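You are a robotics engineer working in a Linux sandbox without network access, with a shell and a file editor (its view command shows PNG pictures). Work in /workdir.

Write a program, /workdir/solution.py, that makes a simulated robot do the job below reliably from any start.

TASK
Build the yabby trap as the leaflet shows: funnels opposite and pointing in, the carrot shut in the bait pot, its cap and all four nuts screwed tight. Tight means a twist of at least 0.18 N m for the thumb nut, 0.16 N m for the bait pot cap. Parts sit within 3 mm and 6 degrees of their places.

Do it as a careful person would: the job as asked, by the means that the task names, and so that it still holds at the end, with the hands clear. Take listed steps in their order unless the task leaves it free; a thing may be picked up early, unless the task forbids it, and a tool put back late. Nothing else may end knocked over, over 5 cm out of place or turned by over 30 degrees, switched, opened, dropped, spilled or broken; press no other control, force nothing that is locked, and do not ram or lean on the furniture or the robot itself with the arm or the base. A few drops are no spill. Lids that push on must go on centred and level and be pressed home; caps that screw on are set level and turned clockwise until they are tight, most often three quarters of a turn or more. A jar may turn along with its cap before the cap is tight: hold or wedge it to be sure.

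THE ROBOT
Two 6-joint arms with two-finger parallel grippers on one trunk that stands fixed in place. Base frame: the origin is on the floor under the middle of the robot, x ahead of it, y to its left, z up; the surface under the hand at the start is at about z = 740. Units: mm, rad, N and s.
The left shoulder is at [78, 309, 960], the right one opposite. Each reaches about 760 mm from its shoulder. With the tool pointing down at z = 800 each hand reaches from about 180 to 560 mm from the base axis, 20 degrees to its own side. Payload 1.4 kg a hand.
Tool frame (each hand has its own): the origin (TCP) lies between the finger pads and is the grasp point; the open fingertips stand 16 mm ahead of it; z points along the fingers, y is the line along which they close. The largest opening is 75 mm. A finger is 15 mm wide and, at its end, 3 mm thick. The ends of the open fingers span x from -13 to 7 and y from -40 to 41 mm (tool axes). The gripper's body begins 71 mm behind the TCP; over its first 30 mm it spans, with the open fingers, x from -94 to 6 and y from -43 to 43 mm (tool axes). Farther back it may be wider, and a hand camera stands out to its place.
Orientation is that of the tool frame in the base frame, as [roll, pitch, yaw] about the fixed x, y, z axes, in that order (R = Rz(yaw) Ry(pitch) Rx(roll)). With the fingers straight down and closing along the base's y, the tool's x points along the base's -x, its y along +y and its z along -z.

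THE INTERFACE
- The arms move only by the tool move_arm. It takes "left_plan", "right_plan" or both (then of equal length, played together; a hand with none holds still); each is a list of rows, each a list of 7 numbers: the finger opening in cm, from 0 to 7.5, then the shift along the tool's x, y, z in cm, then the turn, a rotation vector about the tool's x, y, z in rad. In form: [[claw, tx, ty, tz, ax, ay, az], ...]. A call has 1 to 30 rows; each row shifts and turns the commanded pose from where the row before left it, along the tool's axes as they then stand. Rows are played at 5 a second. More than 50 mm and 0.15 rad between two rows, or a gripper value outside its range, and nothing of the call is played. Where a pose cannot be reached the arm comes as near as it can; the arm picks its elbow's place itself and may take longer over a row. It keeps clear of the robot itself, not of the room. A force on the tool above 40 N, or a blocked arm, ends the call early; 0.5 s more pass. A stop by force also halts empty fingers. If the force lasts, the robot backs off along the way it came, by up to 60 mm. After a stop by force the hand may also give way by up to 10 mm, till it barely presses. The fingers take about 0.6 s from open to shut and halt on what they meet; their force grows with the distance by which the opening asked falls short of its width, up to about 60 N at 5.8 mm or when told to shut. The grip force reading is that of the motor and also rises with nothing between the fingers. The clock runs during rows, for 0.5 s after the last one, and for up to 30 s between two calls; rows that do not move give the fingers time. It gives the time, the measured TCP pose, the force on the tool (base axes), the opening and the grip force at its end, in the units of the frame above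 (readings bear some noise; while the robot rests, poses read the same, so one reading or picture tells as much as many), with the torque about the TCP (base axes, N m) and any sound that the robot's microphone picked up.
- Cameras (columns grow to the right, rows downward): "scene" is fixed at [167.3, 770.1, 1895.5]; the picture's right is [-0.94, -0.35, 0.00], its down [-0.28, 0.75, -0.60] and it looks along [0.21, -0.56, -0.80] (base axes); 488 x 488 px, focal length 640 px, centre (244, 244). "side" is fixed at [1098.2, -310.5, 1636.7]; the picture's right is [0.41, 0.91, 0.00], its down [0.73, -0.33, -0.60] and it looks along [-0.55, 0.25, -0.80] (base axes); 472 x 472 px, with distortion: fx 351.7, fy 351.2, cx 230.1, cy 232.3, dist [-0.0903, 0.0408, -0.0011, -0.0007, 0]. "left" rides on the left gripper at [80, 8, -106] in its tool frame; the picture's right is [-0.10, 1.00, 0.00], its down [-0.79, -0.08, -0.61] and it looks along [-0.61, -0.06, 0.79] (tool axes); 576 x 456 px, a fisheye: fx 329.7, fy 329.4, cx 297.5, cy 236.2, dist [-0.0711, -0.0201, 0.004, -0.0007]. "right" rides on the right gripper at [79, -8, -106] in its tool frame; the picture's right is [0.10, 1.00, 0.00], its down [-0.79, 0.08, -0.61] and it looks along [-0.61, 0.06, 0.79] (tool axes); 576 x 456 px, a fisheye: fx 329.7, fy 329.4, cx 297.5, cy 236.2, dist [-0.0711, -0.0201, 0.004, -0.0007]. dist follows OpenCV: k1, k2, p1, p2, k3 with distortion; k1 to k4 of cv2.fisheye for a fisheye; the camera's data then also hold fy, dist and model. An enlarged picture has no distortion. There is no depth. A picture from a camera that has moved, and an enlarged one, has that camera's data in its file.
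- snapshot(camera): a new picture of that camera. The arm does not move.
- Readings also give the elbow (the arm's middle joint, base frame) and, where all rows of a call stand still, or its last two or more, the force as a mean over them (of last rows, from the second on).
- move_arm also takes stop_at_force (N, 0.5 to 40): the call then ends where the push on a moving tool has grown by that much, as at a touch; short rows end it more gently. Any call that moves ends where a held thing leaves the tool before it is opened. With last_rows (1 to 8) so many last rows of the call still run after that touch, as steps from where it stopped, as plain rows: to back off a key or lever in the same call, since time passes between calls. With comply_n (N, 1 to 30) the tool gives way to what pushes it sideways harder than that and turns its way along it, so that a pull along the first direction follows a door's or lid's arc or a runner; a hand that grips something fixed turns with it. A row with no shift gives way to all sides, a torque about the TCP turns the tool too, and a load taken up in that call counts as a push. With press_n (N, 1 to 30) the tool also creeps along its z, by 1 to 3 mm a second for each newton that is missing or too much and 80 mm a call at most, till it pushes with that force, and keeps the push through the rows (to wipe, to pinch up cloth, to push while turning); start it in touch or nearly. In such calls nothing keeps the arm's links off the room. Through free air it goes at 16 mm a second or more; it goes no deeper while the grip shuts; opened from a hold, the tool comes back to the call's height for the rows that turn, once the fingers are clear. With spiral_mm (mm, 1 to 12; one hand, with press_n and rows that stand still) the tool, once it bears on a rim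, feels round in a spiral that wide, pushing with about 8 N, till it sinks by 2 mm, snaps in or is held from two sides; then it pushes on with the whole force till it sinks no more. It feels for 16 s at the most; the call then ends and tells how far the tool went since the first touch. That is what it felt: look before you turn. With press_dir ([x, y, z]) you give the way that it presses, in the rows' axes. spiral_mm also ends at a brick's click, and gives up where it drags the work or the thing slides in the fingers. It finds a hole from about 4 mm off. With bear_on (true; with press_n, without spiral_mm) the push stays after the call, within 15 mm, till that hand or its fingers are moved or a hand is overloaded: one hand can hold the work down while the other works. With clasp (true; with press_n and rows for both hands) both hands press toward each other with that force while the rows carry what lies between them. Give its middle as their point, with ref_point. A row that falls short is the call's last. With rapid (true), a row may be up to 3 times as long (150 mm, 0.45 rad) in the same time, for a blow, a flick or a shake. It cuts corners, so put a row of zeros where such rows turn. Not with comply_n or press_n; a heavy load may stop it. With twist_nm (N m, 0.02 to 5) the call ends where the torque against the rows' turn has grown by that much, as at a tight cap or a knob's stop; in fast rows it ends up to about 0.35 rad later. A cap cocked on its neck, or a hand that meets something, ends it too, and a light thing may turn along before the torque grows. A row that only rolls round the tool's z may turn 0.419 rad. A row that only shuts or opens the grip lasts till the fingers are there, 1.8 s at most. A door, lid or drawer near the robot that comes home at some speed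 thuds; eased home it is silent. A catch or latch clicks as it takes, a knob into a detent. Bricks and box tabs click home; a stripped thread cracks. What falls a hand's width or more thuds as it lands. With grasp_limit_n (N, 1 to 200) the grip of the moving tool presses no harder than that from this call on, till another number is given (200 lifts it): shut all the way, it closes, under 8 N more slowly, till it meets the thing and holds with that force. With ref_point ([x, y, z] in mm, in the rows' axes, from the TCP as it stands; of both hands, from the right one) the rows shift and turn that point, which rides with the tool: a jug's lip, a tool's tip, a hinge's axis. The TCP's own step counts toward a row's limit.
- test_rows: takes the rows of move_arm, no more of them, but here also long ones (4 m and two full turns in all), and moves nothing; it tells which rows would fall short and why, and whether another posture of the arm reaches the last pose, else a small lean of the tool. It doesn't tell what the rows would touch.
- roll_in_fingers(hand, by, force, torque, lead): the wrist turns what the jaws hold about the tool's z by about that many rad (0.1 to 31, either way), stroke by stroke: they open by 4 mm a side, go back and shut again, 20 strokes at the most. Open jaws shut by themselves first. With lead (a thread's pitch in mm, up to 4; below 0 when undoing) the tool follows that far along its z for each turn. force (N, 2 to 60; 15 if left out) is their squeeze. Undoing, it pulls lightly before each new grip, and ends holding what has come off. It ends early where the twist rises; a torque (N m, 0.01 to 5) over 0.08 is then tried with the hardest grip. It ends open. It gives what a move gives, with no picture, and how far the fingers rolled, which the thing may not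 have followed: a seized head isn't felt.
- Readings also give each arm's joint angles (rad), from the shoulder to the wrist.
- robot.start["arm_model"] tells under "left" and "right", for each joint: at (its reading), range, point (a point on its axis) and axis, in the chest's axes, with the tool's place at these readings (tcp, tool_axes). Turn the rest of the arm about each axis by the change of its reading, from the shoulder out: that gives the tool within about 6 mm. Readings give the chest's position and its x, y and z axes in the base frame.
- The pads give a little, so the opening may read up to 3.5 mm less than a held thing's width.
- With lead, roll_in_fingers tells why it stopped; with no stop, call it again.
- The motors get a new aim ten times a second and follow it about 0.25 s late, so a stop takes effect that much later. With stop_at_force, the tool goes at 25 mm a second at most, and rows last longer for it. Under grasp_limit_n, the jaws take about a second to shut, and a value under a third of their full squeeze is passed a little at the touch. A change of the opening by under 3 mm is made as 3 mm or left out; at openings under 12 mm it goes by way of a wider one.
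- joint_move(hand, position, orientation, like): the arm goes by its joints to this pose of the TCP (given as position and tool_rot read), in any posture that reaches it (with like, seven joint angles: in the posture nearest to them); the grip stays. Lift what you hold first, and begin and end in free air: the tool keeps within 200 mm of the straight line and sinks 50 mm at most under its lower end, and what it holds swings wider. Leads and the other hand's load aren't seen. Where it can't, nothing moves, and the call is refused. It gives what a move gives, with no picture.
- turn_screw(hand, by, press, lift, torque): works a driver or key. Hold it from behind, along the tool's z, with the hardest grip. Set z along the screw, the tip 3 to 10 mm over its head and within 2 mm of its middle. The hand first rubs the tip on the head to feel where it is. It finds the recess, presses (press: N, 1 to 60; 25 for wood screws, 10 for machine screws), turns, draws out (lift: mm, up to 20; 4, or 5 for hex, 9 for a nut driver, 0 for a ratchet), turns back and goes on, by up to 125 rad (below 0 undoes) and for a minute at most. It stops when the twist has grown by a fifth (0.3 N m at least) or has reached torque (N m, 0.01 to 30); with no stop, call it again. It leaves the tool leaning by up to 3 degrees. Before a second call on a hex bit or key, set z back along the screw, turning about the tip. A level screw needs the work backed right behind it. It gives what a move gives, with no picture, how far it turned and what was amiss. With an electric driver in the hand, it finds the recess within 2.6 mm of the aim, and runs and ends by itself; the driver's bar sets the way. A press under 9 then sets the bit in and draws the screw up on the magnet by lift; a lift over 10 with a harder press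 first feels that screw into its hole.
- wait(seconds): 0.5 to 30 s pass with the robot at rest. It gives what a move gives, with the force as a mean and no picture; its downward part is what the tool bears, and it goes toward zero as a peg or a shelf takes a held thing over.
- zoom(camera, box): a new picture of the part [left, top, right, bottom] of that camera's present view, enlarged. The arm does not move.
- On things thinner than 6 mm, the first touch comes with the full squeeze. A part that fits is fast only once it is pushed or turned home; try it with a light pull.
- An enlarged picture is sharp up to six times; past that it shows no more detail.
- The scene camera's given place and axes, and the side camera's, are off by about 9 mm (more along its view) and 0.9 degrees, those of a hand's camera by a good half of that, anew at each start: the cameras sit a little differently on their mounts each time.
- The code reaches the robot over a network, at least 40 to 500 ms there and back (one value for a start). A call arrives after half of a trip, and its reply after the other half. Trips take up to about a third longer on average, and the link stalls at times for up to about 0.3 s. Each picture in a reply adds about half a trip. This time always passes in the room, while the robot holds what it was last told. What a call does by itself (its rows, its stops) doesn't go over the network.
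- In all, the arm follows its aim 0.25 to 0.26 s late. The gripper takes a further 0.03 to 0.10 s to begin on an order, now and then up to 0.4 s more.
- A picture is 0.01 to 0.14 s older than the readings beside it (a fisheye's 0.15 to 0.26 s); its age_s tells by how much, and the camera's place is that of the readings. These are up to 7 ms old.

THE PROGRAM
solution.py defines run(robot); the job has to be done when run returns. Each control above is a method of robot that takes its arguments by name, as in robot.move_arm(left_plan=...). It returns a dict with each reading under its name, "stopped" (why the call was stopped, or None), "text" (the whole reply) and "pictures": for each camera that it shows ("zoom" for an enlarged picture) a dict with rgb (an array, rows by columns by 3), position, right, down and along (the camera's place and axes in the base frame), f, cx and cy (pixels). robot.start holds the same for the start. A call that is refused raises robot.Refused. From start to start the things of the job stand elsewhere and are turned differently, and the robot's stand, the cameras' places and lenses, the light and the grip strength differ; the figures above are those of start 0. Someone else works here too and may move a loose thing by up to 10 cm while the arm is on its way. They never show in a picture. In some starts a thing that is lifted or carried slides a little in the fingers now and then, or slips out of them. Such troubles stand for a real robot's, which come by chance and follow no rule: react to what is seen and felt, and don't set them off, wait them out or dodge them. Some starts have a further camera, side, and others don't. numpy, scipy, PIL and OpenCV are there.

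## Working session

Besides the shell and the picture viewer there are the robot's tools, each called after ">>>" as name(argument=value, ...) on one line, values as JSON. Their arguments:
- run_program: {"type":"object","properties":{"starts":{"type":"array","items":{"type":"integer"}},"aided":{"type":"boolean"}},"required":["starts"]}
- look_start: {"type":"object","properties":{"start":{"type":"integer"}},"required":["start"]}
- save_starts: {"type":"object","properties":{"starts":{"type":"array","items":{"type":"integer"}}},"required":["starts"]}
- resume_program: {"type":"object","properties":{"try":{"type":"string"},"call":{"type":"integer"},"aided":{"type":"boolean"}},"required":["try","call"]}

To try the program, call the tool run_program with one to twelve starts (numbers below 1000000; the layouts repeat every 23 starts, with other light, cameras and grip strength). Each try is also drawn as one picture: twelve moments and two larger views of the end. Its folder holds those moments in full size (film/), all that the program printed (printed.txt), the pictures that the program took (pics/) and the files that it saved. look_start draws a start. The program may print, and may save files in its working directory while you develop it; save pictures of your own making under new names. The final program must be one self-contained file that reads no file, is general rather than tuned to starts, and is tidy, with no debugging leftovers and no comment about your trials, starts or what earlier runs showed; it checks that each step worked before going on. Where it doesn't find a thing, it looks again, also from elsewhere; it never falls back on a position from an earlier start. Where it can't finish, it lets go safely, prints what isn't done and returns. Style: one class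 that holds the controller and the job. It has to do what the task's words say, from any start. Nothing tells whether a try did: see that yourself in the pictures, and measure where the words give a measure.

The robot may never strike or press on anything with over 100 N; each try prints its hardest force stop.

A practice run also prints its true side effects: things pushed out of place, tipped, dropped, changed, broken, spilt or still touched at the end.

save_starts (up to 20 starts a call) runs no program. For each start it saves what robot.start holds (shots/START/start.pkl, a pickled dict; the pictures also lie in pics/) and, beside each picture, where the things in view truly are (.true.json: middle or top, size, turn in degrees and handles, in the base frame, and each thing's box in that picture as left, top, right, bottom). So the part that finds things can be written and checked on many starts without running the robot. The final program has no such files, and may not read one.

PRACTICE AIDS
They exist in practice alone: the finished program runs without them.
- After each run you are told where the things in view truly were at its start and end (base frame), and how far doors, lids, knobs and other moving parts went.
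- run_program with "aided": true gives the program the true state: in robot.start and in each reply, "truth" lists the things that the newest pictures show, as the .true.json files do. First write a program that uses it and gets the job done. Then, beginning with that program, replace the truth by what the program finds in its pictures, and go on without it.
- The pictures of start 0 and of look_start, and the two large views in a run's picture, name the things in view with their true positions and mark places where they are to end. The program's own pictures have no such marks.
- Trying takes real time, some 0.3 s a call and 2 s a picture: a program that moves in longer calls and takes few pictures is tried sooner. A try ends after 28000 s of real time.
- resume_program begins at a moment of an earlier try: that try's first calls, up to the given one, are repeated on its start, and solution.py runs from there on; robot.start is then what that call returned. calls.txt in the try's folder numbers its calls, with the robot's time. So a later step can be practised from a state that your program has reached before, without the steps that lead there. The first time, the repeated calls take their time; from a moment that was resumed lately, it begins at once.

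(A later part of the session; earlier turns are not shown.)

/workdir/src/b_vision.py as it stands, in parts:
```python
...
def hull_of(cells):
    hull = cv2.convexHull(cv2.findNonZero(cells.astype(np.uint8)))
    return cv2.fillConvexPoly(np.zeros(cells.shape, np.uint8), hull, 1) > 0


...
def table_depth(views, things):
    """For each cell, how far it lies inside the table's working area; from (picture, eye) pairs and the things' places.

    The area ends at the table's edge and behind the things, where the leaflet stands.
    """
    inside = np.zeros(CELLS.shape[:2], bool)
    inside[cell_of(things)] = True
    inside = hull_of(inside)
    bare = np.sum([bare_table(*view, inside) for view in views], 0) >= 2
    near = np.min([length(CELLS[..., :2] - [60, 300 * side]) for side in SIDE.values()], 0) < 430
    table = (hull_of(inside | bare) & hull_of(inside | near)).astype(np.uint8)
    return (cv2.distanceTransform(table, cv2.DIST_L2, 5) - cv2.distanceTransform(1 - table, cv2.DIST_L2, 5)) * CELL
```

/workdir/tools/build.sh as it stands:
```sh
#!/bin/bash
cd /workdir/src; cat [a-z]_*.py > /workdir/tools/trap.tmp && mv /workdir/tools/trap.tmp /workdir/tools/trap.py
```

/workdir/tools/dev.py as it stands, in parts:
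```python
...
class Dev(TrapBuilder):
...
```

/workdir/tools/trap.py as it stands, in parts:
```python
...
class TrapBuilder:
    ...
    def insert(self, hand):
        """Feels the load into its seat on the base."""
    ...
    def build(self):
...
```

```bash
cd /workdir; cat src/f_fit.py src/g_job.py; cat tools/dev.py
```

```text
    # -------------------------------------------------------------- fitting parts

    def misses(self, part, goal):
        """How far the leading points of a part are from their places at a goal."""
        return carry(self.pose(part), part.shape.leading) - carry(goal, part.shape.leading)

    def seat_at(self, part, height):
        """The pose of a part over its seat, at a height above the table."""
        return self.pose(self.base) @ shift(z=height - part.seat[2, 3]) @ part.seat

    def light_push(self, hand, point):
        """The force that lets a point of the tool sink clearly when nothing bears it."""
        turning = self.giving(hand, self.arms[hand].joints, (0, 0, 1), point)
        return np.clip(11 / (turning ** 2 @ STIFFNESS), 2, 5)

    def wiggle(self, hand, goal, radius, swing=0.0, harder=0.0):
        """Circles the load about a pose while pressing it straight down; gives its misses."""
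        part, time = self.arms[hand].load, np.linspace(0, 1, 29)[1:] if radius else np.ones(1)
        size = np.minimum(1, np.minimum(4 * time, 3 * (1 - time)))
        across, along = size * np.cos(6 * PI * time), size * np.sin(6 * PI * time)
        sunk = min(self.misses(part, goal)[:, 2].mean(), 0)
        poses = shift(radius * across, radius * along, sunk) @ goal @ spin(2, swing * size * np.sin(10 * PI * time))
        path, point = self.reach(hand, self.holding_at(hand, poses))[0], part.local[:3, 3]
        forces = (self.light_push(hand, point) + harder) * np.c_[-along / 4, across / 4, -np.ones(len(time))]
        self.follow(hand, path, free=False, push=self.giving(hand, path, forces, point))
        return self.misses(part, goal)

    def aim_at(self, hand, goal, cameras):
        """Measures the load and what is built round its goal; tells whether the load was seen."""
        part = self.arms[hand].load
        leading = carry(goal, part.shape.leading)
        around = leading[:, None] + np.array(list(itertools.product((-20, 20), repeat=3)))
        guides = [post for post in self.parts if post.kind == "post" and post.done and "wall" in part.kind
                  and length(leading[:, :2] - self.pose(post)[:2, 3]).min() < 20]
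        seen = False
        for camera in cameras:
            picture = self.picture(camera)
            self.track(picture, self.base, NUDGE)
            if seen:
                self.measure(picture, part)
            else:
                seen = self.track(picture, part, SLIDE, inverse(part.local) @ shift(*PAD[0]))
            for points in around:
                picture = self.close_up(camera, points)
                for body in (self.base, *guides):
                    self.measure(picture, body)
                seen = self.measure(picture, part) or seen
        return seen

    def lower(self, hand, goal):
        """Lets a load that has found its way sink to its goal, in short steps so that it cannot bind hard."""
        part = self.arms[hand].load
        for _ in range(10):
            above = self.misses(part, goal)[:, 2].mean()
            step = shift(z=max(above - 25, 0)) @ goal
            path = self.reach(hand, self.holding_at(hand, between(shift(z=above) @ goal, step, 3)))[0]
            self.follow(hand, path, free=False, push=self.giving(hand, path, (0, 0, -1.5), part.local[:3, 3]))
            if above < 25:
                break
            if self.misses(part, step)[:, 2].mean() > 5:
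                self.wiggle(hand, step, 1.5)

    def insert(self, hand):
        """Feels the load into its seat on the base."""
        part, cameras = self.arms[hand].load, [hand]
        contact, home = SEATS[part.kind].contact, part.seat[2, 3]
        span, entered = length(part.shape.leading).max(), -min(4.5, 0.6 * (contact - home))
        above, *below = self.holding_at(hand, np.array([self.seat_at(part, z) for z in (contact + 25, contact, home)]))
        self.go(hand, above, *below)
        if span and self.view(OTHER[hand], (part, self.base), self.seat_at(part, contact)[:3, 3], (200, 450), below):
            cameras.insert(0, OTHER[hand])
        self.aim_at(hand, self.seat_at(part, contact + 12), cameras[:1])
        for _ in range(4):
            self.settle(hand, self.holding_at(hand, self.seat_at(part, contact + 11)), 3)
            self.aim_at(hand, self.seat_at(part, contact), cameras)
            goal = self.seat_at(part, contact)
            self.slide(hand, self.holding_at(hand, shift(z=-2) @ goal), step=4, free=False)
            if part.kind == "cap":
                self.wiggle(hand, goal, 1.5)
                return
            for radius in (0, 2, 3.5, 5):
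                miss = self.wiggle(hand, goal, radius, 0.7 * radius / span if span else 0)
                if miss[:, 2].max() < entered:
                    break
            if len(cameras) > 1:
                self.aim_at(hand, goal, cameras[:1])
                miss = self.misses(part, self.seat_at(part, contact))
            if miss[:, 2].max() < entered and length(miss[:, :2]).max() < 6:
                break
            self.slide(hand, shift(z=12 - miss[:, 2].min()) @ self.tool(hand), step=8, rest=0, free=False)
        else:
            raise Setback(f"the {part.kind} did not go in")
        if part.kind == "carrot":
            self.settle(hand, self.holding_at(hand, self.seat_at(part, home)), 3)
            return
        self.grip(hand, 0.0, grasp_limit_n=14)
        self.lower(hand, self.seat_at(part, home))
        for radius in (0, 1.5, 3):
            miss = self.wiggle(hand, self.seat_at(part, home), radius, 0 if span else 0.02 * radius, 2.0)
            if miss[:, 2].max() < 2.5:
                return

    def leave_in_seat(self, hand):
        """Believes the load to sit in its seat; the cap stays in the fingers to be turned."""
        part = self.arms[hand].load
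        turn = 0.03 if part.kind == "post" else 0.004
        self.rebase(part, self.base, part.seat, [0.004, 0.004, turn, 0.5, 0.5, 3])
        self.loosen(self.base, NUDGE)
        if part.kind == "cap":
            self.arms[hand].load = None
        else:
            self.release(hand)

    def turn(self, hand, axis, grasp, yaws, sink=0.0, step=0.12, **options):
        """Turns the tool about an upright axis from one yaw to another while it sinks."""
        parts = np.linspace(0, 1, int(abs(yaws[1] - yaws[0]) / step) + 2)[1:]
        poses = axis @ shift(z=-sink * parts) @ spin(2, yaws[0] + (yaws[1] - yaws[0]) * parts) @ grasp
        return self.follow(hand, self.reach(hand, poses)[0], free=False, **options)

    def sweep(self, hand, axis, grasp):
        """The first and last yaw of the longest clockwise turn that a hand can make about an upright axis."""
        yaws = np.arange(PI, -3 * PI, -0.05)
        good = np.r_[False, self.reach(hand, axis @ spin(2, yaws) @ grasp)[1] > 0.12, False]
        runs = np.flatnonzero(np.diff(good)).reshape(-1, 2) - [0, 1]
        return max(yaws[runs], default=np.zeros(2), key=lambda ends: ends[0] - ends[1])

    def stands_twist(self, hand):
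        """Twists the gripped part clockwise by the wrist's spring; tells whether it stays put under that."""
        arm = self.arms[hand]
        self.grip(hand, 0.0, grasp_limit_n=200)
        for _ in range(12):
            aim, before = arm.aim.copy(), arm.joints[5]
            aim[5] = before - SIDE[hand] * (TIGHT / STIFFNESS[5] + FRICTION_LAG[5])
            if abs(aim[5]) > HIGHEST[5]:
                break
            self.play(hand, [aim] * 2)
            if abs(arm.joints[5] - before) < 0.008:
                return True
        return False

    def screw(self, part, hand=None):
        """Turns a part on its thread, stroke by stroke, until it is tight; the hand that is named has it gripped."""
        thread, hold = THREADS[part.kind], HOLDS[part.kind]
        grasp, gripped = thread.grasp, hand is not None
        sweeps = {side: self.sweep(side, self.pose(part), grasp) for side in SIDE}
        hand = hand or max(SIDE, key=lambda side: np.ptp(sweeps[side]) - out_from(side, self.pose(part)) / 300)
        arm, (first, last) = self.arms[hand], sweeps[hand]
        if first - last < 1:
            raise Setback(f"the {part.kind} is out of reach for turning")
        if not gripped:
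            arm.claw, arm.hold = hold.opening, hold
            self.go(hand, self.pose(part) @ shift(z=22) @ spin(2, first) @ grasp, self.pose(part) @ spin(2, last) @ grasp)
        for _ in range(24):
            if not gripped:
                self.get_in_step(hand)
                picture = self.picture(hand)
                self.track(picture, self.base, NUDGE)
                if not self.measure(picture, part):
                    raise self.lose(part, "is not on its thread")
                self.settle(hand, self.pose(part) @ spin(2, first) @ grasp, 2.5)
            self.grip(hand, 0.0, grasp_limit_n=25)
            if abs(arm.gap - hold.width) > 4:
                raise Setback(f"the fingers missed the {part.kind}")
            held, wrist = inverse(self.pose(part)) @ self.tool(hand), arm.joints[5]
            yaw = first + wrap(heading(held @ DOWN) - first)
            off = carry(inverse(grasp) @ spin(2, -yaw) @ held, PAD)[0] - PAD[0]
            stopped = self.turn(hand, self.pose(part), grasp @ shift(off[0], 0, off[2]), (yaw, last),
                                thread.pitch * (yaw - last) / 2 / PI + 1.5, twist_nm=0.2)
            tight = stopped and self.stands_twist(hand)
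            part.local = part.local @ shift(z=-thread.pitch * abs(arm.joints[5] - wrist) / 2 / PI)
            self.loosen(part, [0, 0, 0, 0, 0, 0.3 * thread.pitch])
            if tight:
                self.release(hand)
                return
            yaw = last + wrap(heading(inverse(self.pose(part)) @ self.tool(hand) @ DOWN) - last - 2) + 2
            self.grip(hand, hold.opening)
            self.turn(hand, self.pose(part) @ shift(z=3), grasp, (yaw, first), step=0.25, rapid=True)
            gripped = False
        raise Setback(f"the {part.kind} does not get tight")

    def height_over_seat(self, part):
        """Measures how far the worst of a part's leading points stands over its place; None if it is not seen."""
        home = self.seat_at(part, THREADS[part.kind].home if part.kind in THREADS else part.seat[2, 3])
        middle = self.outline(part).mean(0)
        hands = sorted(SIDE, key=lambda hand: length(self.tool(hand)[:3, 3] - middle), reverse="wall" in part.kind)
        for attempt, hand in enumerate(hands * 2):
            if attempt < 2 or self.view(hand, (part, self.base), middle, (170, 350)):
                picture = self.picture(hand)
                if self.track(picture, self.base, NUDGE) and self.measure(picture, part):
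                    return (inverse(self.pose(self.base)) @ self.pose(part))[2, 3] - (home[2, 3] - self.pose(self.base)[2, 3])
        return None

    # -------------------------------------------------------------- the steps of the leaflet

    def site_costs(self, sites, spare):
        """How badly poses of the base suit the work; infinite where they leave less than some mm to spare."""
        corners, funnels = sites[:, None] @ CORNERS, SEATS["funnel wall"]
        walls = shift(z=funnels.rise) @ sites[:, None] @ funnels.places[:, 0]
        slack = np.min([UPRIGHT_REACH - np.min([out_from(hand, corners) for hand in SIDE], 0).max(1),
                        corners[..., 0, 3].min(1) - 178,
                        100 * self.reach("left", walls[:, :1] @ WALL_HOLD.grasps)[1].max(1) - 12,
                        100 * self.reach("right", walls[:, 1:] @ HOLDS["take wall"].grasps)[1].max(1) - 8], 0)
        overhang = np.maximum(-self.table_depth[cell_of(corners[..., :3, 3])].min(1), 0)
        return np.where((slack >= spare) & (overhang < 70 - spare), 12 / (slack.clip(0) + 2) + overhang / 25, np.inf)

    def place_base(self):
        """Draws the base to where an upright hand can turn every thread and the walls can be put in."""
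        x, y, yaw = np.mgrid[300:331:5, -78:79:6, -0.2:0.21:0.04].reshape(3, -1)
        sites = on_table(x, y, yaw)
        for _ in range(3):
            if np.isfinite(self.site_costs(self.pose(self.base)[None], 0)[0]):
                return
            costs = self.site_costs(sites, 6) + np.abs(yaw)
            self.haul(self.base, HOLDS["base"], sites[np.isfinite(costs)], costs[np.isfinite(costs)])
        raise Setback("the base does not stay where it is needed")

    def draw_rim_nearer(self, rim):
        pose = self.pose(rim)
        x, y = np.mgrid[-260:-39:20, -100:101:20].reshape(2, -1)
        goals = shift(x, y) @ pose
        out = np.min([out_from(hand, goals) for hand in SIDE], 0)
        costs = np.hypot(x, 2 * y) / 200 + np.maximum(out - 560, 0) / 25
        costs += np.maximum(-self.table_depth[cell_of((goals[:, None] @ CORNERS)[..., :3, 3])].min(1), 0) / 10
        self.haul(rim, HOLDS["wire"], goals, costs)

    def fetch(self, kind):
        """Picks a part of a kind and gives it a free seat, such that the others can follow."""
        seating = SEATS[kind]
        parts = [part for part in self.parts if part.kind == kind]
        places = [place for place in seating.places
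                  if not any(part.done and length(part.seat[:3, 3] - place[0, :3, 3]) < 20 for part in parts)]
        parts = [part for part in parts if not part.done]
        hold = HOLDS["upright cap" if kind == "cap" else kind]
        for _ in range(3):
            self.recheck()
            base = self.pose(self.base)
            choices = [[self.choose_grasp(part, hold, base @ place, seating.rise) for place in places] for part in parts]
            costs = np.array([[choice.cost if choice else 99 for choice in row] for row in choices])
            row, column = min(zip(*linear_sum_assignment(costs)), key=lambda pair: costs[pair])
            part, choice = parts[row], choices[row][column]
            if choice is None and "wall" in kind:
                choice = self.choose_hand_over(part, base @ places[column], seating.rise)
            if choice is not None:
                break
            if kind == "rim":
                self.draw_rim_nearer(part)
            elif "wall" in kind or not self.set_aside(part, base[None]):
                raise Setback(f"the {kind} is out of reach")
        else:
            raise Setback(f"the {kind} cannot be brought to its seat")
        self.pick(part, choice)
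        part.seat = inverse(base) @ choice.goal
        if kind == "cap":
            grasp = THREADS[kind].grasp
            part.seat = part.seat @ spin(2, self.sweep(choice.hand, choice.goal, grasp)[0]) @ grasp @ inverse(choice.grasp)
        return part

    def mount(self, kind):
        """Brings one more part of a kind home, or goes on with one that is under way."""
        under_way = [part for part in self.parts if part.kind == kind and part.seat is not None and not part.done]
        part = under_way[0] if under_way else self.fetch(kind)
        hand = self.holder(part)
        if hand and self.arms[hand].hold is HOLDS["give wall"]:
            self.hand_over(hand)
            hand = OTHER[hand]
        if hand:
            self.insert(hand)
            self.leave_in_seat(hand)
        if kind in THREADS:
            self.screw(part, hand if kind == "cap" else None)
        if kind != "carrot":
            height = self.height_over_seat(part)
            if height is None:
                raise self.lose(part, "is not seen in its seat")
            if height > 3.5:
                raise Setback(f"the {kind} stands {height:.0f} mm too high")
        part.done = True

    def recover(self):
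        """After a setback, frees the hands and looks for what is lost."""
        for hand, arm in self.arms.items():
            if arm.load is None:
                if arm.claw == 0:
                    self.grip(hand, arm.hold.opening, grasp_limit_n=200)
                away = self.tool(hand) @ shift(z=-BACK_OFF)
                if self.room_check(hand)(self.true_joints(hand)) < 20 and self.reach(hand, away)[1] > 0:
                    self.slide(hand, away)
            elif arm.load.seat is not None and length(self.misses(arm.load, self.seat_at(arm.load, 0))[:, :2]).max() < 40:
                clear = self.seat_at(arm.load, SEATS[arm.load.kind].contact + 25)
                self.grip(hand, 0.0, grasp_limit_n=arm.hold.squeeze)
                self.slide(hand, shift(z=max(-self.misses(arm.load, clear)[:, 2].mean(), 0)) @ self.tool(hand))
        self.search()
        for hand, arm in self.arms.items():
            if arm.load is not None and arm.load.seat is None:
                self.put_away(hand)

    def persist(self, step, *arguments):
        """Takes a step, and takes it again after setbacks."""
        for attempt in range(6):
            try:
                if attempt:
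                    self.recover()
                return step(*arguments)
            except Setback as setback:
                last = setback
                print(f"Setback: {setback}.")
        raise last

    def withdraw(self):
        """Leaves what the hands hold on the table and takes them out of the way."""
        for hand, arm in self.arms.items():
            try:
                if arm.load is not None:
                    self.put_away(hand)
                self.rest(hand)
            except Setback as setback:
                print(f"The {hand} hand is not clear: {setback}.")

    def build(self):
        try:
            self.persist(self.survey)
            self.persist(self.place_base)
            for kind in SEATS:
                while any(part.kind == kind and not part.done for part in self.parts):
                    self.persist(self.mount, kind)
            print("The trap is built.")
        except Setback as setback:
            left = [part.kind for part in self.parts if part.kind in SEATS and not part.done]
            print(f"Stopped because {setback}. Not done: {', '.join(left)}.")
        self.withdraw()


def run(robot):
    TrapBuilder(robot).build()
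"""development wrapper: logging, overlays, truth"""
import sys,os,pickle,time,copy,functools,traceback
import trap
from trap import *
np.set_printoptions(precision=1,suppress=True,linewidth=220)
KIND={'yabby trap base':'base','corner post':'post','mesh wall':'mesh wall','funnel wall':'funnel wall','carrot chunk':'carrot','top rim':'rim','thumb nut':'nut','bait pot cap':'cap'}
def overlay(picture,fit,s=1):
    im=np.ascontiguousarray(picture['rgb']).copy()
    if s!=1: im=cv2.resize(im,None,fx=s,fy=s,interpolation=cv2.INTER_CUBIC)
    if fit is not None:
        for u,a in zip(fit.pixels,fit.agrees):
            cv2.circle(im,(int((u[0]+.5)*s*8-4),int((u[1]+.5)*s*8-4)),10,(0,255,0) if a>.4 else (255,0,255),-1,cv2.LINE_AA,3)
    return im
_fit=trap.fit_edges
LAST={}
def logged_fit(picture,model,expected,spread,scenery):
    t=time.process_time(); fit=_fit(picture,model,expected,spread,scenery); LAST.update(fit=fit,expected=expected,spread=spread,scenery=scenery,t=time.process_time()-t); return fit
trap.fit_edges=logged_fit
LOG=[None]
def brief(v):
    if isinstance(v,Body): return v.kind+'@%d,%d'%tuple(ME[0].pose(v)[:2,3])
    if isinstance(v,np.ndarray):
        if v.shape==(4,4): return 'P(%.0f %.0f %.0f y%.0f t%.0f)'%(*v[:3,3],np.degrees(heading(v)),np.degrees(np.arccos(min(1,abs(v[2,2])))))
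        return str(v.ravel()) if v.size<=12 else 'A%s'%(v.shape,)
    if isinstance(v,SimpleNamespace):
        if hasattr(v,'grasp'): return 'choice(%s tilt %.0f at %s goal %s cost %.2f)'%(v.hand,np.degrees(np.arccos(-v.grasp[2,2])),v.grasp[:3,3],brief(getattr(v,'goal',None)),getattr(v,'cost',0))
        return 'ns'
    if isinstance(v,(list,tuple)): return '['+' '.join(map(brief,v))+']'
    if isinstance(v,float): return '%.2f'%v
    if callable(v): return v.__name__
    return str(v)
ME=[None]
class Dev(TrapBuilder):
    nfit=0; ncall=0; dump=True; depth=0; saving=True; check=True
    def __init__(s,robot):
        ME[0]=s; super().__init__(robot)
    def log(s,*a):
        if LOG[0] is None: LOG[0]=open('log.txt','w',buffering=1)
        print('%4d %4.0f'%(s.ncall,s.reply['time']),' '*s.depth,*a,file=LOG[0])
    def call(s,control,**k):
        s.ncall+=1; r=super().call(control,**k)
        if r: s.log('STOPPED',control,r)
        extra=[l for l in s.reply['text'].split('\n') if l and not l.startswith(('left','right','chest','time'))]
        if extra: s.log('TEXT',*extra)
        return r
    def picture(s,camera,box=None):
        s.ncall+=1; p=super().picture(camera,box); p['n']=s.ncall; return p
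    def match(s,picture,body):
        fit=super().match(picture,body); s.nfit+=1
        txt='none' if fit is None else 'match %.2f n %d surprise %.1f stout %.1f move %s'%(fit.match,fit.points,fit.surprise,fit.stout,twist(inverse(LAST['expected'])@fit.pose)*[57.3,57.3,57.3,1,1,1])
        s.log('fit %d %s %s %s%s'%(s.nfit,picture['camera'],body.kind,txt,' LOW' if fit is not None and (fit.match<.45 or fit.surprise>6) else ''))
        if s.dump:
            os.makedirs('fits',exist_ok=True); h=picture['camera']; n=picture.get('n',0)
            if not os.path.exists('fits/p%d%s.pkl'%(n,h)):
                pic={k:v for k,v in picture.items() if k not in('features','rgb')}; pic['jpg']=cv2.imencode('.jpg',np.ascontiguousarray(picture['rgb']),[1,93,cv2.IMWRITE_JPEG_SAMPLING_FACTOR,cv2.IMWRITE_JPEG_SAMPLING_FACTOR_444])[1]
                pickle.dump(pic,open('fits/p%d%s.pkl'%(n,h),'wb'))
            pickle.dump(dict(pic='p%d%s'%(n,h),kind=body.kind,camera=s.pose(s.cameras[h]),world=s.pose(body),**LAST),open('fits/%d.pkl'%s.nfit,'wb'))
        return fit
    def show(s,h,tag=''):
        a=s.arms[h]; r=s.reply
        s.log(tag,h[0],'tcp',s.tool(h)[:3,3],'lag',np.round((a.aim-a.joints)*1000).astype(int),'F',r[h+'_force'],'T',r[h+'_ft_torque'],'gap',r[h+'_finger_gap'],r[h+'_grip_force'])
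    def follow(s,hand,path,*a,**k):
        r=super().follow(hand,path,*a,**k)
        if not k.get('free',True): s.show(hand,'pushed miss %s'%(links(hand,s.true_joints(hand))[6]-links(hand,np.array(path)[-1])[6])[:3,3])
        return r
    def grip(s,hand,claw,*a,**k):
        r=super().grip(hand,claw,*a,**k); s.show(hand,'grip %.0f'%claw); return r
    def survey(s):
        if s.table_depth is None: super().survey()
    def persist(s,step,*a):
        r=super().persist(step,*a)
        if s.saving: s.save('s%d'%s.ncall)
        return r
    def state(s):
        for h,a in s.arms.items(): s.log(h,'root',twist(shift(-60,-300*SIDE[h],-960)@s.pose(a.root))*[1e3,1e3,1e3,1,1,1],'off',a.errors[0]*1000,'flex',a.errors[2]*1000,'back',a.errors[3]*1000,'sag',a.sag*1000,'tool',twist(a.tool.local)*[1e3,1e3,1e3,1,1,1],'mount',twist(inverse(a.mount)@s.cameras[h].local)*[1e3,1e3,1e3,1,1,1])
    def beliefs(s):
        out=[]
        for p in s.parts:
            e=p.shape.edges[:,:2].reshape(-1,3); c=carry(s.pose(p),[(e.min(0)+e.max(0))/2])[0]
            out.append((p.kind,p.known,c.tolist(),float(np.degrees(heading(s.pose(p))))))
        return out
    def save(s,name='state'):
        d={k:v for k,v in s.__dict__.items() if k not in('robot',)}; d['reply']={k:v for k,v in s.reply.items() if k!='pictures'}
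        d['lenses']={c:{k:v for k,v in p.items() if k!='features'} for c,p in s.lenses.items()}; d['beliefs_']=s.beliefs()
        pickle.dump(d,open(name+'.pkl','wb')); s.log('SAVED',name); s.state()
    @classmethod
    def load(cls,robot,path):
        s=cls.__new__(cls); s.__dict__.update(pickle.load(open(path,'rb'))); s.robot=robot; ME[0]=s; s.depth=0
        for b in s.bodies: b.shape=SHAPES.get(b.kind)
        return s
def wrap_method(name):
    def method(s,*a,**k):
        s.log('>',name,*map(brief,a),*['%s=%s'%(n,brief(v)) for n,v in k.items()]); s.depth+=1; t=time.process_time()
        try: r=getattr(super(Dev,s),name)(*a,**k)
        except Setback as e:
            s.depth-=1; s.log('<',name,'SETBACK',e); raise
        s.depth-=1; t=time.process_time()-t
        if r is not None or t>3: s.log('<',name,brief(r),'cpu %.0f'%t if t>3 else '')
        return r
    method.__name__=name; setattr(Dev,name,method)
for name in 'look look_out search confirm calibrate rest go view take release put_down set_aside plan_haul haul hand_over wiggle aim_at lower insert stands_twist screw height_over_seat place_base draw_rim_nearer fetch mount recover put_away recheck lose'.split():
    if hasattr(TrapBuilder,name): wrap_method(name)
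def load_fit(run,n):
    d=pickle.load(open(f'{run}/fits/{n}.pkl','rb'))
    if isinstance(d['pic'],str): d['pic']=pickle.load(open(f"{run}/fits/{d['pic']}.pkl",'rb'))
    d['pic']['rgb']=cv2.imdecode(d['pic']['jpg'],1); return d
```

```bash
cd /workdir; cat tools/t5.py; cat tools/mock0.py; cat tools/mockall.sh; cat v/layouts.txt | head -60
```

```text
from mock0 import *
os.chdir('/tmp')
s=M(Mock(int(sys.argv[1]))); s.survey()
im=np.dstack([np.clip(128+s.table_depth*2,60,220).astype(np.uint8)]*3)
for p in s.parts:
    for x,y,z,r in carry_balls(s.pose(p),p.shape.balls):
        i,j=cell_of(np.array([x,y])); cv2.circle(im,(int(j),int(i)),int(r/3),(0,0,255),-1)
for y in (300,-300):
    i,j=cell_of(np.array([60,y])); cv2.circle(im,(int(j),int(i)),380//3,(255,0,0),1)
c=cell_of(carry(on_table(312,24),np.c_[rectangle(127),np.zeros(4)])); cv2.polylines(im,[np.c_[c[1],c[0]].astype(np.int32)],True,(0,255,0))
cv2.imwrite('/workdir/v/z.png',cv2.resize(im[::-1,::-1],None,fx=1.5,fy=1.5))
"""kinematic stand-in: runs the job's planning on the layouts"""
import sys,pickle,json; sys.path.insert(0,'/workdir/tools')
from dev import *
def truth_of(n):
    T=[]
    for c in ('scene','side','left','right'):
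        try:
            for t in json.load(open(f'/workdir/shots/{n}/pics/000_{c}.true.json'))['things']:
                if not any(u['name']==t['name'] and u['centre']==t['centre'] for u in T): T.append(t)
        except FileNotFoundError: pass
    return T
class Mock:
    class Refused(Exception): pass
    def __init__(s,n):
        s.n=n; s.start=pickle.load(open(f'/workdir/shots/{n}/start.pkl','rb'))
        s.start['truth']=truth_of(n); s.r=dict(s.start); s.P={}; s.strokes=0
        for h in SIDE:
            r,p,y=s.r[h+'_tool_rot']; s.P[h]=shift(*s.r[h+'_position'])@spin(2,y)@spin(1,p)@spin(0,r)
        s.mount={h:inverse(s.P[h])@camera_pose(s.start['pictures'][h]) for h in SIDE}; s.r['text']=''
    def rep(s):
        for h in SIDE:
            a=s.P[h]; s.r[h+'_position']=a[:3,3].tolist(); s.r[h+'_tool_rot']=[math.atan2(a[2,1],a[2,2]),-math.asin(a[2,0]),heading(a)]
        s.r['stopped']=None; return dict(s.r)
    def move_arm(s,left_plan=None,right_plan=None,**k):
        for h,pl in (('left',left_plan),('right',right_plan)):
            for r in pl or []:
                m=3 if k.get('rapid') else 1
                assert length(r[1:4])<5*m and length(r[4:])<.15*m and 0<=r[0]<=7.5,r
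                s.P[h]=s.P[h]@motion(np.r_[r[4:],np.array(r[1:4])*10]); s.r[h+'_finger_gap']=r[0]*10 or ME[0].arms[h].hold.width; s.r['time']+=.2
        s.r['time']+=.5; r=s.rep()
        if 'twist_nm' in k:
            s.strokes+=1
            if s.strokes%3==0: r['stopped']='twist'
        return r
    def joint_move(s,hand,position,orientation,**k):
        s.P[hand]=shift(*position)@spin(2,orientation[2])@spin(1,orientation[1])@spin(0,orientation[0]); return s.rep()
    def wait(s,**k): return s.rep()
    def snapshot(s,camera):
        p=dict(s.start['pictures'].get(camera,s.start['pictures']['scene']))
        if camera in SIDE:
            C=s.P[camera]@s.mount[camera]; p.update(position=C[:3,3],right=C[:3,0],down=C[:3,1],along=C[:3,2])
        return dict(pictures={camera:p})
    def zoom(s,camera,box): return dict(pictures=dict(zoom=s.snapshot(camera)['pictures'][camera]))
trap.FRICTION_LAG[:]=0
class M(Dev):
    dump=False; saving=False; jitter=0
    def measure(s,picture,body,least=.45): return True
    def recheck(s): pass
    def stands_twist(s,hand): return True
    def height_over_seat(s,part): return 0
    def lower(s,hand,goal): s.slide(hand,s.holding_at(hand,goal))
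    def wiggle(s,hand,goal,radius,swing=0,harder=0):
        s.slide(hand,s.holding_at(hand,shift(z=0 if harder or s.arms[hand].load.kind=='cap' else -8)@goal)); return s.misses(s.arms[hand].load,goal)
    def holding(s,hand,joints): return np.zeros(6)
    def follow(s,hand,path,*a,**k):
        if not k.get('free',True) and (s.arms[hand].load is None or s.arms[hand].load.seat is None or s.arms[hand].load.kind=='cap'): k['push']=0
        m=np.minimum(np.array(path)-LOWEST,HIGHEST-np.array(path)).min()
        if m<-.02: s.log('LIMIT %.2f'%m); print('  limit %.2f'%m,[f.name for f in traceback.extract_stack()[-7:-1] if f.name!='method'])
        return super().follow(hand,path,*a,**k)
    def survey(s):
        T=s.robot.start['truth']; w=[t for t in T if t['name']=='mesh wall']; f=[t for t in T if t['name']=='funnel wall']
        yaw=np.radians(w[0]['yaw']); w.sort(key=lambda t:-length(np.subtract(t['centre'],f[0]['centre'])))
        s.rebase(s.rack,None,on_table(*w[0]['centre'][:2],yaw)@shift(0,81),np.ones(6)*1e-3); s.rack.known=True; s.fill_rack()
        for t in T:
            k=KIND.get(t['name'])
            if k is None or 'wall' in k: continue
            p=s.missing(k)[0]; yaw=np.radians(t['yaw']); yaw=wrap(yaw,PI/2) if k=='base' else yaw
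            s.rebase(p,None,on_table(*t['centre'][:2],yaw),np.ones(6)*1e-3); p.known=True
        x,y=CELLS[...,0],CELLS[...,1]
        trap.bare_table=lambda *a:(np.minimum(x-180,800-abs(y)) if s.robot.n%23!=22 else (x+y-183)/1.414)>0
        s.table_depth=table_depth([(0,0)]*2,np.vstack([s.outline(p) for p in s.parts]))
for name in ('set_aside','draw_rim_nearer','haul'):
    def f(s,*a,name=name,**k):
        b=brief(a[0]); r=getattr(Dev,name)(s,*a,**k); print('  ',name,b,'->',brief(s.pose(a[0])),r if r is False else ''); return r
    f.__name__=name; setattr(M,name,f)
if __name__=='__main__':
    for n in sys.argv[1:]:
        os.makedirs('/tmp/mock'+n,exist_ok=True); os.chdir('/tmp/mock'+n); LOG[0]=None
        print('LAYOUT',n); t=time.time(); s=M(Mock(int(n)))
        try: s.build()
        except Exception: traceback.print_exc(file=sys.stdout)
        print('  calls',s.ncall,'sim %.0f cpu %.0f'%(s.reply['time'],time.time()-t),flush=True)
#!/bin/bash
cd /workdir; tools/build.sh; export OMP_NUM_THREADS=1 OPENBLAS_NUM_THREADS=1
python3 tools/mock0.py 0 1 2 3 4 5 6 7 8 9 10 > /tmp/ma.txt 2>&1 &  python3 tools/mock0.py 11 12 13 14 15 16 17 18 19 20 21 22 > /tmp/mb.txt 2>&1; wait
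cat /tmp/ma.txt /tmp/mb.txt | uniq | grep -v "hand_over funnel.*P(200 30\|trap is built\|draw_rim" | sed 's/ 740 y/ y/; s/ t0)//; s/set_aside//; s/ -> P(/>/; s/calls.*//' | tr -s ' \n' ' ' | sed 's/LAYOUT/\n/g'
--- 0
   yabby trap base [(588, -44, -91)]
   corner post [(363, 331, -104), (613, 405, -123), (481, 392, -119), (535, 365, -114)]
   mesh wall [(550, 136, 4), (546, 190, 4)]
   funnel wall [(541, 253, 4), (537, 307, 4)]
   carrot chunk [(399, -448, 129)]
   top rim [(716, -431, -1)]
   thumb nut [(566, -226, -148), (497, -278, -42), (361, 4, -156), (508, -442, -153)]
   bait pot cap [(364, -307, -96)]
--- 1
   yabby trap base [(571, 102, -82)]
   corner post [(348, 592, -88), (309, 486, -111), (482, 614, -59), (510, 537, -80)]
   mesh wall [(502, 292, 3), (500, 346, 3)]
   funnel wall [(496, 409, 3), (494, 463, 3)]
   carrot chunk [(639, -403, -81)]
   top rim [(585, -207, -81)]
   thumb nut [(310, -175, -104), (558, -501, 53), (329, -18, 48), (318, 119, 136)]
   bait pot cap [(382, -145, -89)]
--- 2
   yabby trap base [(610, 52, -97)]
   corner post [(351, 443, -120), (391, 382, -98), (443, 519, -52), (661, 483, -82)]
   mesh wall [(556, 237, 4), (552, 291, 4)]
   funnel wall [(548, 354, 4), (544, 407, 4)]
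   carrot chunk [(493, -367, 157)]
   top rim [(740, -278, -17)]
   thumb nut [(504, -247, 36), (368, -115, 107), (248, -197, 43), (517, -525, 108)]
   bait pot cap [(365, -267, -46)]
--- 3
   yabby trap base [(423, 211, -93)]
   corner post [(316, 569, -85), (360, 636, -127), (549, 694, -83), (365, 535, -79)]
   mesh wall [(509, 383, -1), (510, 437, -1)]
   funnel wall [(511, 501, -1), (512, 555, -1)]
   carrot chunk [(453, -284, 124)]
   top rim [(725, -97, -15)]
   thumb nut [(320, -119, 15), (652, 108, -66), (314, -5, -105), (506, -56, -143)]
   bait pot cap [(650, -304, 5)]
--- 4
   yabby trap base [(606, -49, -89)]
   corner post [(521, 467, -111), (418, 389, -115), (670, 317, -111), (479, 369, -51)]
   mesh wall [(494, 129, -1), (495, 183, -1)]
   funnel wall [(497, 246, -1), (498, 300, -1)]
   carrot chunk [(533, -380, 58)]
   top rim [(771, -362, -178)]
   thumb nut [(478, -237, -108), (343, -131, -6), (427, -232, 114), (457, -523, 138)]
   bait pot cap [(394, -373, 146)]
--- 5
   yabby trap base [(602, 49, -96)]
   corner post [(605, 546, -99), (452, 489, -122), (675, 458, -99), (665, 374, -88)]
   mesh wall [(485, 238, 1), (484, 292, 1)]
   funnel wall [(482, 355, 1), (481, 409, 1)]
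   carrot chunk [(407, -459, -143)]
   top rim [(632, -261, -99)]
   thumb nut [(354, -55, -68), (275, -283, 133), (328, -266, -25), (420, -136, 14)]
   bait pot cap [(550, -496, 33)]
--- 6
   yabby trap base [(583, 15, -91)]
   corner post [(438, 491, -123), (422, 372, -116), (485, 441, -64), (414, 280, -55)]
   mesh wall [(565, 194, 0), (565, 248, 0)]
   funnel wall [(566, 311, 0), (566, 365, 0)]
   carrot chunk [(538, -314, 155)]
```

```bash
cd /workdir; python3 - <<'E'
import re
p='src/b_vision.py'; s=open(p).read()
s=s.replace("""    table = (hull_of(inside | bare) & hull_of(inside | near)).astype(np.uint8)
""","""    table = (hull_of(inside | bare) & (hull_of(inside | near) | bare)).astype(np.uint8)
""")
s=s.replace("The area ends at the table's edge and behind the things, where the leaflet stands.","The area ends at the table's edge; behind the things, where the leaflet stands, only what shows bare counts.")
open(p,'w').write(s)
p='tools/mock0.py'; s=open(p).read()
s=s.replace("trap.bare_table=lambda *a:(np.minimum(x-180,800-abs(y)) if s.robot.n%23!=22 else (x+y-183)/1.414)>0","trap.bare_table=lambda *a:(np.minimum(np.minimum(x-180,800-abs(y)),700-x) if s.robot.n%23!=22 else np.minimum((x+y-183)/1.414,(950-x-y)))>0")
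open(p,'w').write(s)
E
tools/build.sh; cd tools; python3 t5.py 22; OMP_NUM_THREADS=1 python3 mock0.py 22; cat > /workdir/solution.py <<'E'
import sys; sys.path.insert(0,'/workdir/tools')
from dev import *
def run(robot):
    s=Dev(robot)
    s.build()
    print(s.ncall, s.reply['time'])
E
```

```text
LAYOUT 22
   set_aside rim@592,165 -> P(560 -200 740 y-31 t0) 
   set_aside carrot@391,-82 -> P(560 120 740 y93 t0) 
   set_aside nut@279,213 -> P(580 220 740 y-33 t0) 
   set_aside nut@273,121 -> P(620 280 740 y95 t0) 
   set_aside nut@476,44 -> P(520 40 740 y28 t0) 
   set_aside nut@247,161 -> P(600 40 740 y-155 t0) 
   haul base@411,402 -> P(315 24 740 y-2 t0) 
   set_aside cap@665,-51 -> P(360 260 740 y126 t0) 
The trap is built.
  calls 591 sim 863 cpu 13
```

View /workdir/v/z.png

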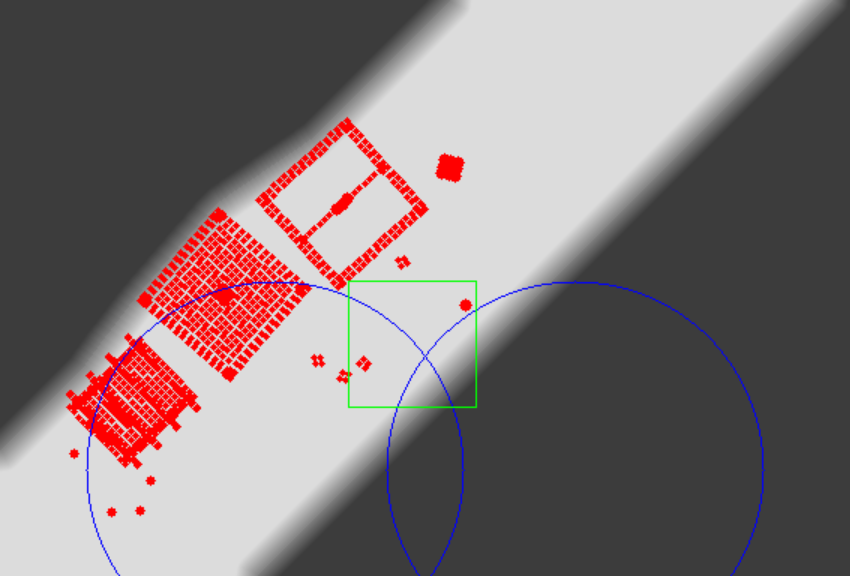

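>>> run_program(starts=[230,231,235])

```text
start 230: the program ran to its end; ended at 996 s after 587 calls; force stops 0; side effects: none; picture: runs/031_start230/film.png
truly, at the start (base frame, mm): yabby trap base middle [588.0, -44.0, 811.0], turned -91.0 degrees; corner post middle [363.0, 331.0, 796.0], turned -104.0 degrees; mesh wall middle [550.0, 136.0, 800.0], turned 4.0 degrees; corner post middle [613.0, 405.0, 796.0], turned -123.0 degrees; mesh wall middle [546.0, 190.0, 800.0], turned 4.0 degrees; corner post middle [481.0, 392.0, 796.0], turned -119.0 degrees; funnel wall middle [541.0, 253.0, 800.0], turned 4.0 degrees; corner post middle [535.0, 365.0, 796.0], turned -114.0 degrees; funnel wall middle [537.0, 307.0, 800.0], turned 4.0 degrees; carrot chunk middle [399.0, -448.0, 764.0], turned 129.0 degrees; top rim middle [716.0, -431.0, 764.0], turned -1.0 degrees; thumb nut middle [566.0, -226.0, 746.0], turned -148.0 degrees; thumb nut middle [497.0, -278.0, 746.0], turned -42.0 degrees; thumb nut middle [361.0, 4.0, 746.0], turned -156.0 degrees; thumb nut middle [508.0, -442.0, 746.0], turned -153.0 degrees; bait pot cap middle [364.0, -307.0, 752.0], turned -96.0 degrees
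truly, at the end (base frame, mm): yabby trap base middle [309.0, -30.0, 811.0], turned -91.0 degrees; corner post middle [199.0, 84.0, 806.0], turned -92.0 degrees; mesh wall middle [420.0, -33.0, 808.0], turned -91.0 degrees; corner post middle [423.0, 79.0, 806.0], turned -90.0 degrees; mesh wall middle [197.0, -27.0, 808.0], turned -92.0 degrees; corner post middle [418.0, -144.0, 806.0], turned 175.0 degrees; funnel wall middle [306.0, -132.0, 808.0], turned -1.0 degrees; corner post middle [194.0, -139.0, 806.0], turned -179.0 degrees; funnel wall middle [311.0, 72.0, 808.0], turned 179.0 degrees; top rim middle [310.0, -29.0, 886.0], turned -1.0 degrees; thumb nut middle [566.0, -226.0, 746.0], turned -148.0 degrees; thumb nut middle [194.0, -139.0, 879.0], turned -139.0 degrees; thumb nut middle [283.0, 198.0, 746.0], turned -132.0 degrees; thumb nut middle [508.0, -442.0, 746.0], turned -153.0 degrees; bait pot cap middle [309.0, -30.0, 791.0], turned -104.0 degrees; wall rack middle [544.0, 221.0, 755.0], turned 4.0 degrees
Setback: the funnel wall is not where it was.
Setback: the nut is not on its thread.
Setback: the right arm was stopped on its way.
Setback: the right arm was stopped on its way.
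Setback: the right arm was stopped on its way.
Setback: the right arm was stopped on its way.
Setback: the right arm was stopped on its way.
Stopped because the right arm was stopped on its way. Not done: nut, nut, nut, nut.
The right hand is not clear: the right arm was stopped on its way.
587 996.0

start 231: the program ran to its end; ended at 751 s after 467 calls; force stops 0; side effects: none; picture: runs/031_start231/film.png
truly, at the start (base frame, mm): yabby trap base middle [571.0, 102.0, 811.0], turned -82.0 degrees; corner post middle [348.0, 592.0, 796.0], turned -88.0 degrees; mesh wall middle [502.0, 292.0, 800.0], turned 3.0 degrees; corner post middle [309.0, 486.0, 796.0], turned -111.0 degrees; mesh wall middle [500.0, 346.0, 800.0], turned 3.0 degrees; corner post middle [482.0, 614.0, 796.0], turned -59.0 degrees; funnel wall middle [497.0, 409.0, 800.0], turned 3.0 degrees; corner post middle [510.0, 537.0, 796.0], turned -80.0 degrees; funnel wall middle [494.0, 463.0, 800.0], turned 3.0 degrees; carrot chunk middle [639.0, -403.0, 764.0], turned -81.0 degrees; top rim middle [585.0, -208.0, 764.0], turned -81.0 degrees; thumb nut middle [310.0, -175.0, 746.0], turned -104.0 degrees; thumb nut middle [558.0, -501.0, 746.0], turned 53.0 degrees; thumb nut middle [329.0, -18.0, 746.0], turned 48.0 degrees; thumb nut middle [318.0, 119.0, 746.0], turned 136.0 degrees; bait pot cap middle [382.0, -145.0, 752.0], turned -89.0 degrees
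truly, at the end (base frame, mm): yabby trap base middle [307.0, 30.0, 811.0], turned -85.0 degrees; corner post middle [186.0, 133.0, 806.0], turned -86.0 degrees; mesh wall middle [417.0, 39.0, 808.0], turned -85.0 degrees; corner post middle [428.0, -72.0, 806.0], turned 99.0 degrees; mesh wall middle [195.0, 22.0, 808.0], turned -85.0 degrees; corner post middle [204.0, -91.0, 806.0], turned -175.0 degrees; funnel wall middle [221.0, 627.0, 751.0], turned 5.0 degrees; corner post middle [408.0, 151.0, 806.0], turned -86.0 degrees; funnel wall middle [494.0, 467.0, 800.0], turned 3.0 degrees; top rim middle [585.0, -208.0, 764.0], turned -81.0 degrees; thumb nut middle [310.0, -175.0, 746.0], turned -104.0 degrees; thumb nut middle [558.0, -501.0, 746.0], turned 53.0 degrees; thumb nut middle [301.0, 280.0, 746.0], turned 25.0 degrees; thumb nut middle [300.0, 382.0, 746.0], turned 114.0 degrees; bait pot cap middle [307.0, 30.0, 791.0], turned 173.0 degrees; wall rack middle [499.0, 374.0, 755.0], turned 3.0 degrees
Setback: the right arm was stopped on its way.
Setback: the right arm was stopped on its way.
Setback: the right arm was stopped on its way.
Setback: the right arm was stopped on its way.
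Setback: the right arm was stopped on its way.
Setback: the right arm was stopped on its way.
Stopped because the right arm was stopped on its way. Not done: rim, nut, nut, nut, nut, funnel wall, funnel wall.
The left hand is not clear: the funnel wall is not where it was left.
The right hand is not clear: the right arm was stopped on its way.
467 750.8

start 235: the program ran to its end; ended at 1262 s after 991 calls; force stops 0; side effects: none; picture: runs/031_start235/film.png
truly, at the start (base frame, mm): yabby trap base middle [602.0, 49.0, 811.0], turned -96.0 degrees; corner post middle [605.0, 546.0, 796.0], turned -99.0 degrees; mesh wall middle [485.0, 238.0, 800.0], turned 1.0 degrees; corner post middle [452.0, 489.0, 796.0], turned -122.0 degrees; mesh wall middle [484.0, 292.0, 800.0], turned 1.0 degrees; corner post middle [675.0, 458.0, 796.0], turned -99.0 degrees; funnel wall middle [482.0, 355.0, 800.0], turned 1.0 degrees; corner post middle [665.0, 374.0, 796.0], turned -88.0 degrees; funnel wall middle [481.0, 409.0, 800.0], turned 1.0 degrees; carrot chunk middle [407.0, -459.0, 764.0], turned -143.0 degrees; top rim middle [632.0, -261.0, 764.0], turned -99.0 degrees; thumb nut middle [354.0, -55.0, 746.0], turned -68.0 degrees; thumb nut middle [275.0, -283.0, 746.0], turned 133.0 degrees; thumb nut middle [328.0, -266.0, 746.0], turned -25.0 degrees; thumb nut middle [420.0, -136.0, 746.0], turned 14.0 degrees; bait pot cap middle [550.0, -496.0, 752.0], turned 33.0 degrees
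truly, at the end (base frame, mm): yabby trap base middle [309.0, 1.0, 811.0], turned -92.0 degrees; corner post middle [424.0, 108.0, 806.0], turned -94.0 degrees; mesh wall middle [420.0, -3.0, 808.0], turned -92.0 degrees; corner post middle [200.0, 117.0, 806.0], turned 177.0 degrees; mesh wall middle [196.0, 6.0, 808.0], turned -92.0 degrees; corner post middle [416.0, -115.0, 806.0], turned 176.0 degrees; funnel wall middle [303.0, -101.0, 808.0], turned -2.0 degrees; corner post middle [192.0, -107.0, 806.0], turned -91.0 degrees; funnel wall middle [312.0, 104.0, 808.0], turned 178.0 degrees; top rim middle [309.0, 0.0, 886.0], turned -2.0 degrees; thumb nut middle [414.0, -243.0, 746.0], turned -114.0 degrees; thumb nut middle [275.0, -283.0, 746.0], turned 133.0 degrees; thumb nut middle [328.0, -266.0, 746.0], turned -25.0 degrees; thumb nut middle [394.0, -343.0, 746.0], turned 23.0 degrees; bait pot cap middle [309.0, 1.0, 791.0], turned -163.0 degrees; wall rack middle [484.0, 322.0, 755.0], turned 1.0 degrees
Setback: the base is not where it was.
Setback: the funnel wall is not where it was.
Setback: the rim did not go in.
Setback: the rim did not go in.
Setback: the rim is not seen in its seat.
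Setback: the rim is nowhere to be seen.
Setback: the rim is nowhere to be seen.
Setback: the rim is nowhere to be seen.
Stopped because the rim is nowhere to be seen. Not done: rim, nut, nut, nut, nut.
991 1261.9
```

```bash
cd /workdir; grep -n "SETBACK\|STOPPED\|TEXT\|> mount" runs/031_start230/log.txt | cut -c1-220 | head -80
```

```text
229:  88  146  > mount carrot
287: 109  180  > mount cap
351: 144  263    STOPPED move_arm stopped in row 13 (right hand): the torque grew by the amount asked; the commanded pose is now the measured one
352: 144  263    TEXT stopped in row 13 (right hand): the torque grew by the amount asked; the commanded pose is now the measured one
367: 150  270  > mount post
446: 182  334  > mount post
512: 209  372  > mount post
576: 240  420  > mount post
644: 271  478  > mount mesh wall
740: 307  526  > mount mesh wall
882: 357  594  > mount funnel wall
982: 394  653  > mount funnel wall
1003: 398  660    < take SETBACK the funnel wall is not where it was
1004: 398  660   < fetch SETBACK the funnel wall is not where it was
1005: 398  660  < mount SETBACK the funnel wall is not where it was
1008: 398  660  > mount funnel wall
1121: 447  740  > mount rim
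1234: 494  803  > mount nut
1318: 555  950   < screw SETBACK the nut is not on its thread
1319: 555  950  < mount SETBACK the nut is not on its thread
1332: 563  965   < search SETBACK the right arm was stopped on its way
1333: 563  965  < recover SETBACK the right arm was stopped on its way
1344: 569  968   < search SETBACK the right arm was stopped on its way
1345: 569  968  < recover SETBACK the right arm was stopped on its way
1356: 574  976   < search SETBACK the right arm was stopped on its way
1357: 574  976  < recover SETBACK the right arm was stopped on its way
1368: 580  984   < search SETBACK the right arm was stopped on its way
1369: 580  984  < recover SETBACK the right arm was stopped on its way
1380: 585  988   < search SETBACK the right arm was stopped on its way
1381: 585  988  < recover SETBACK the right arm was stopped on its way
1385: 587  996  < rest SETBACK the right arm was stopped on its way
```

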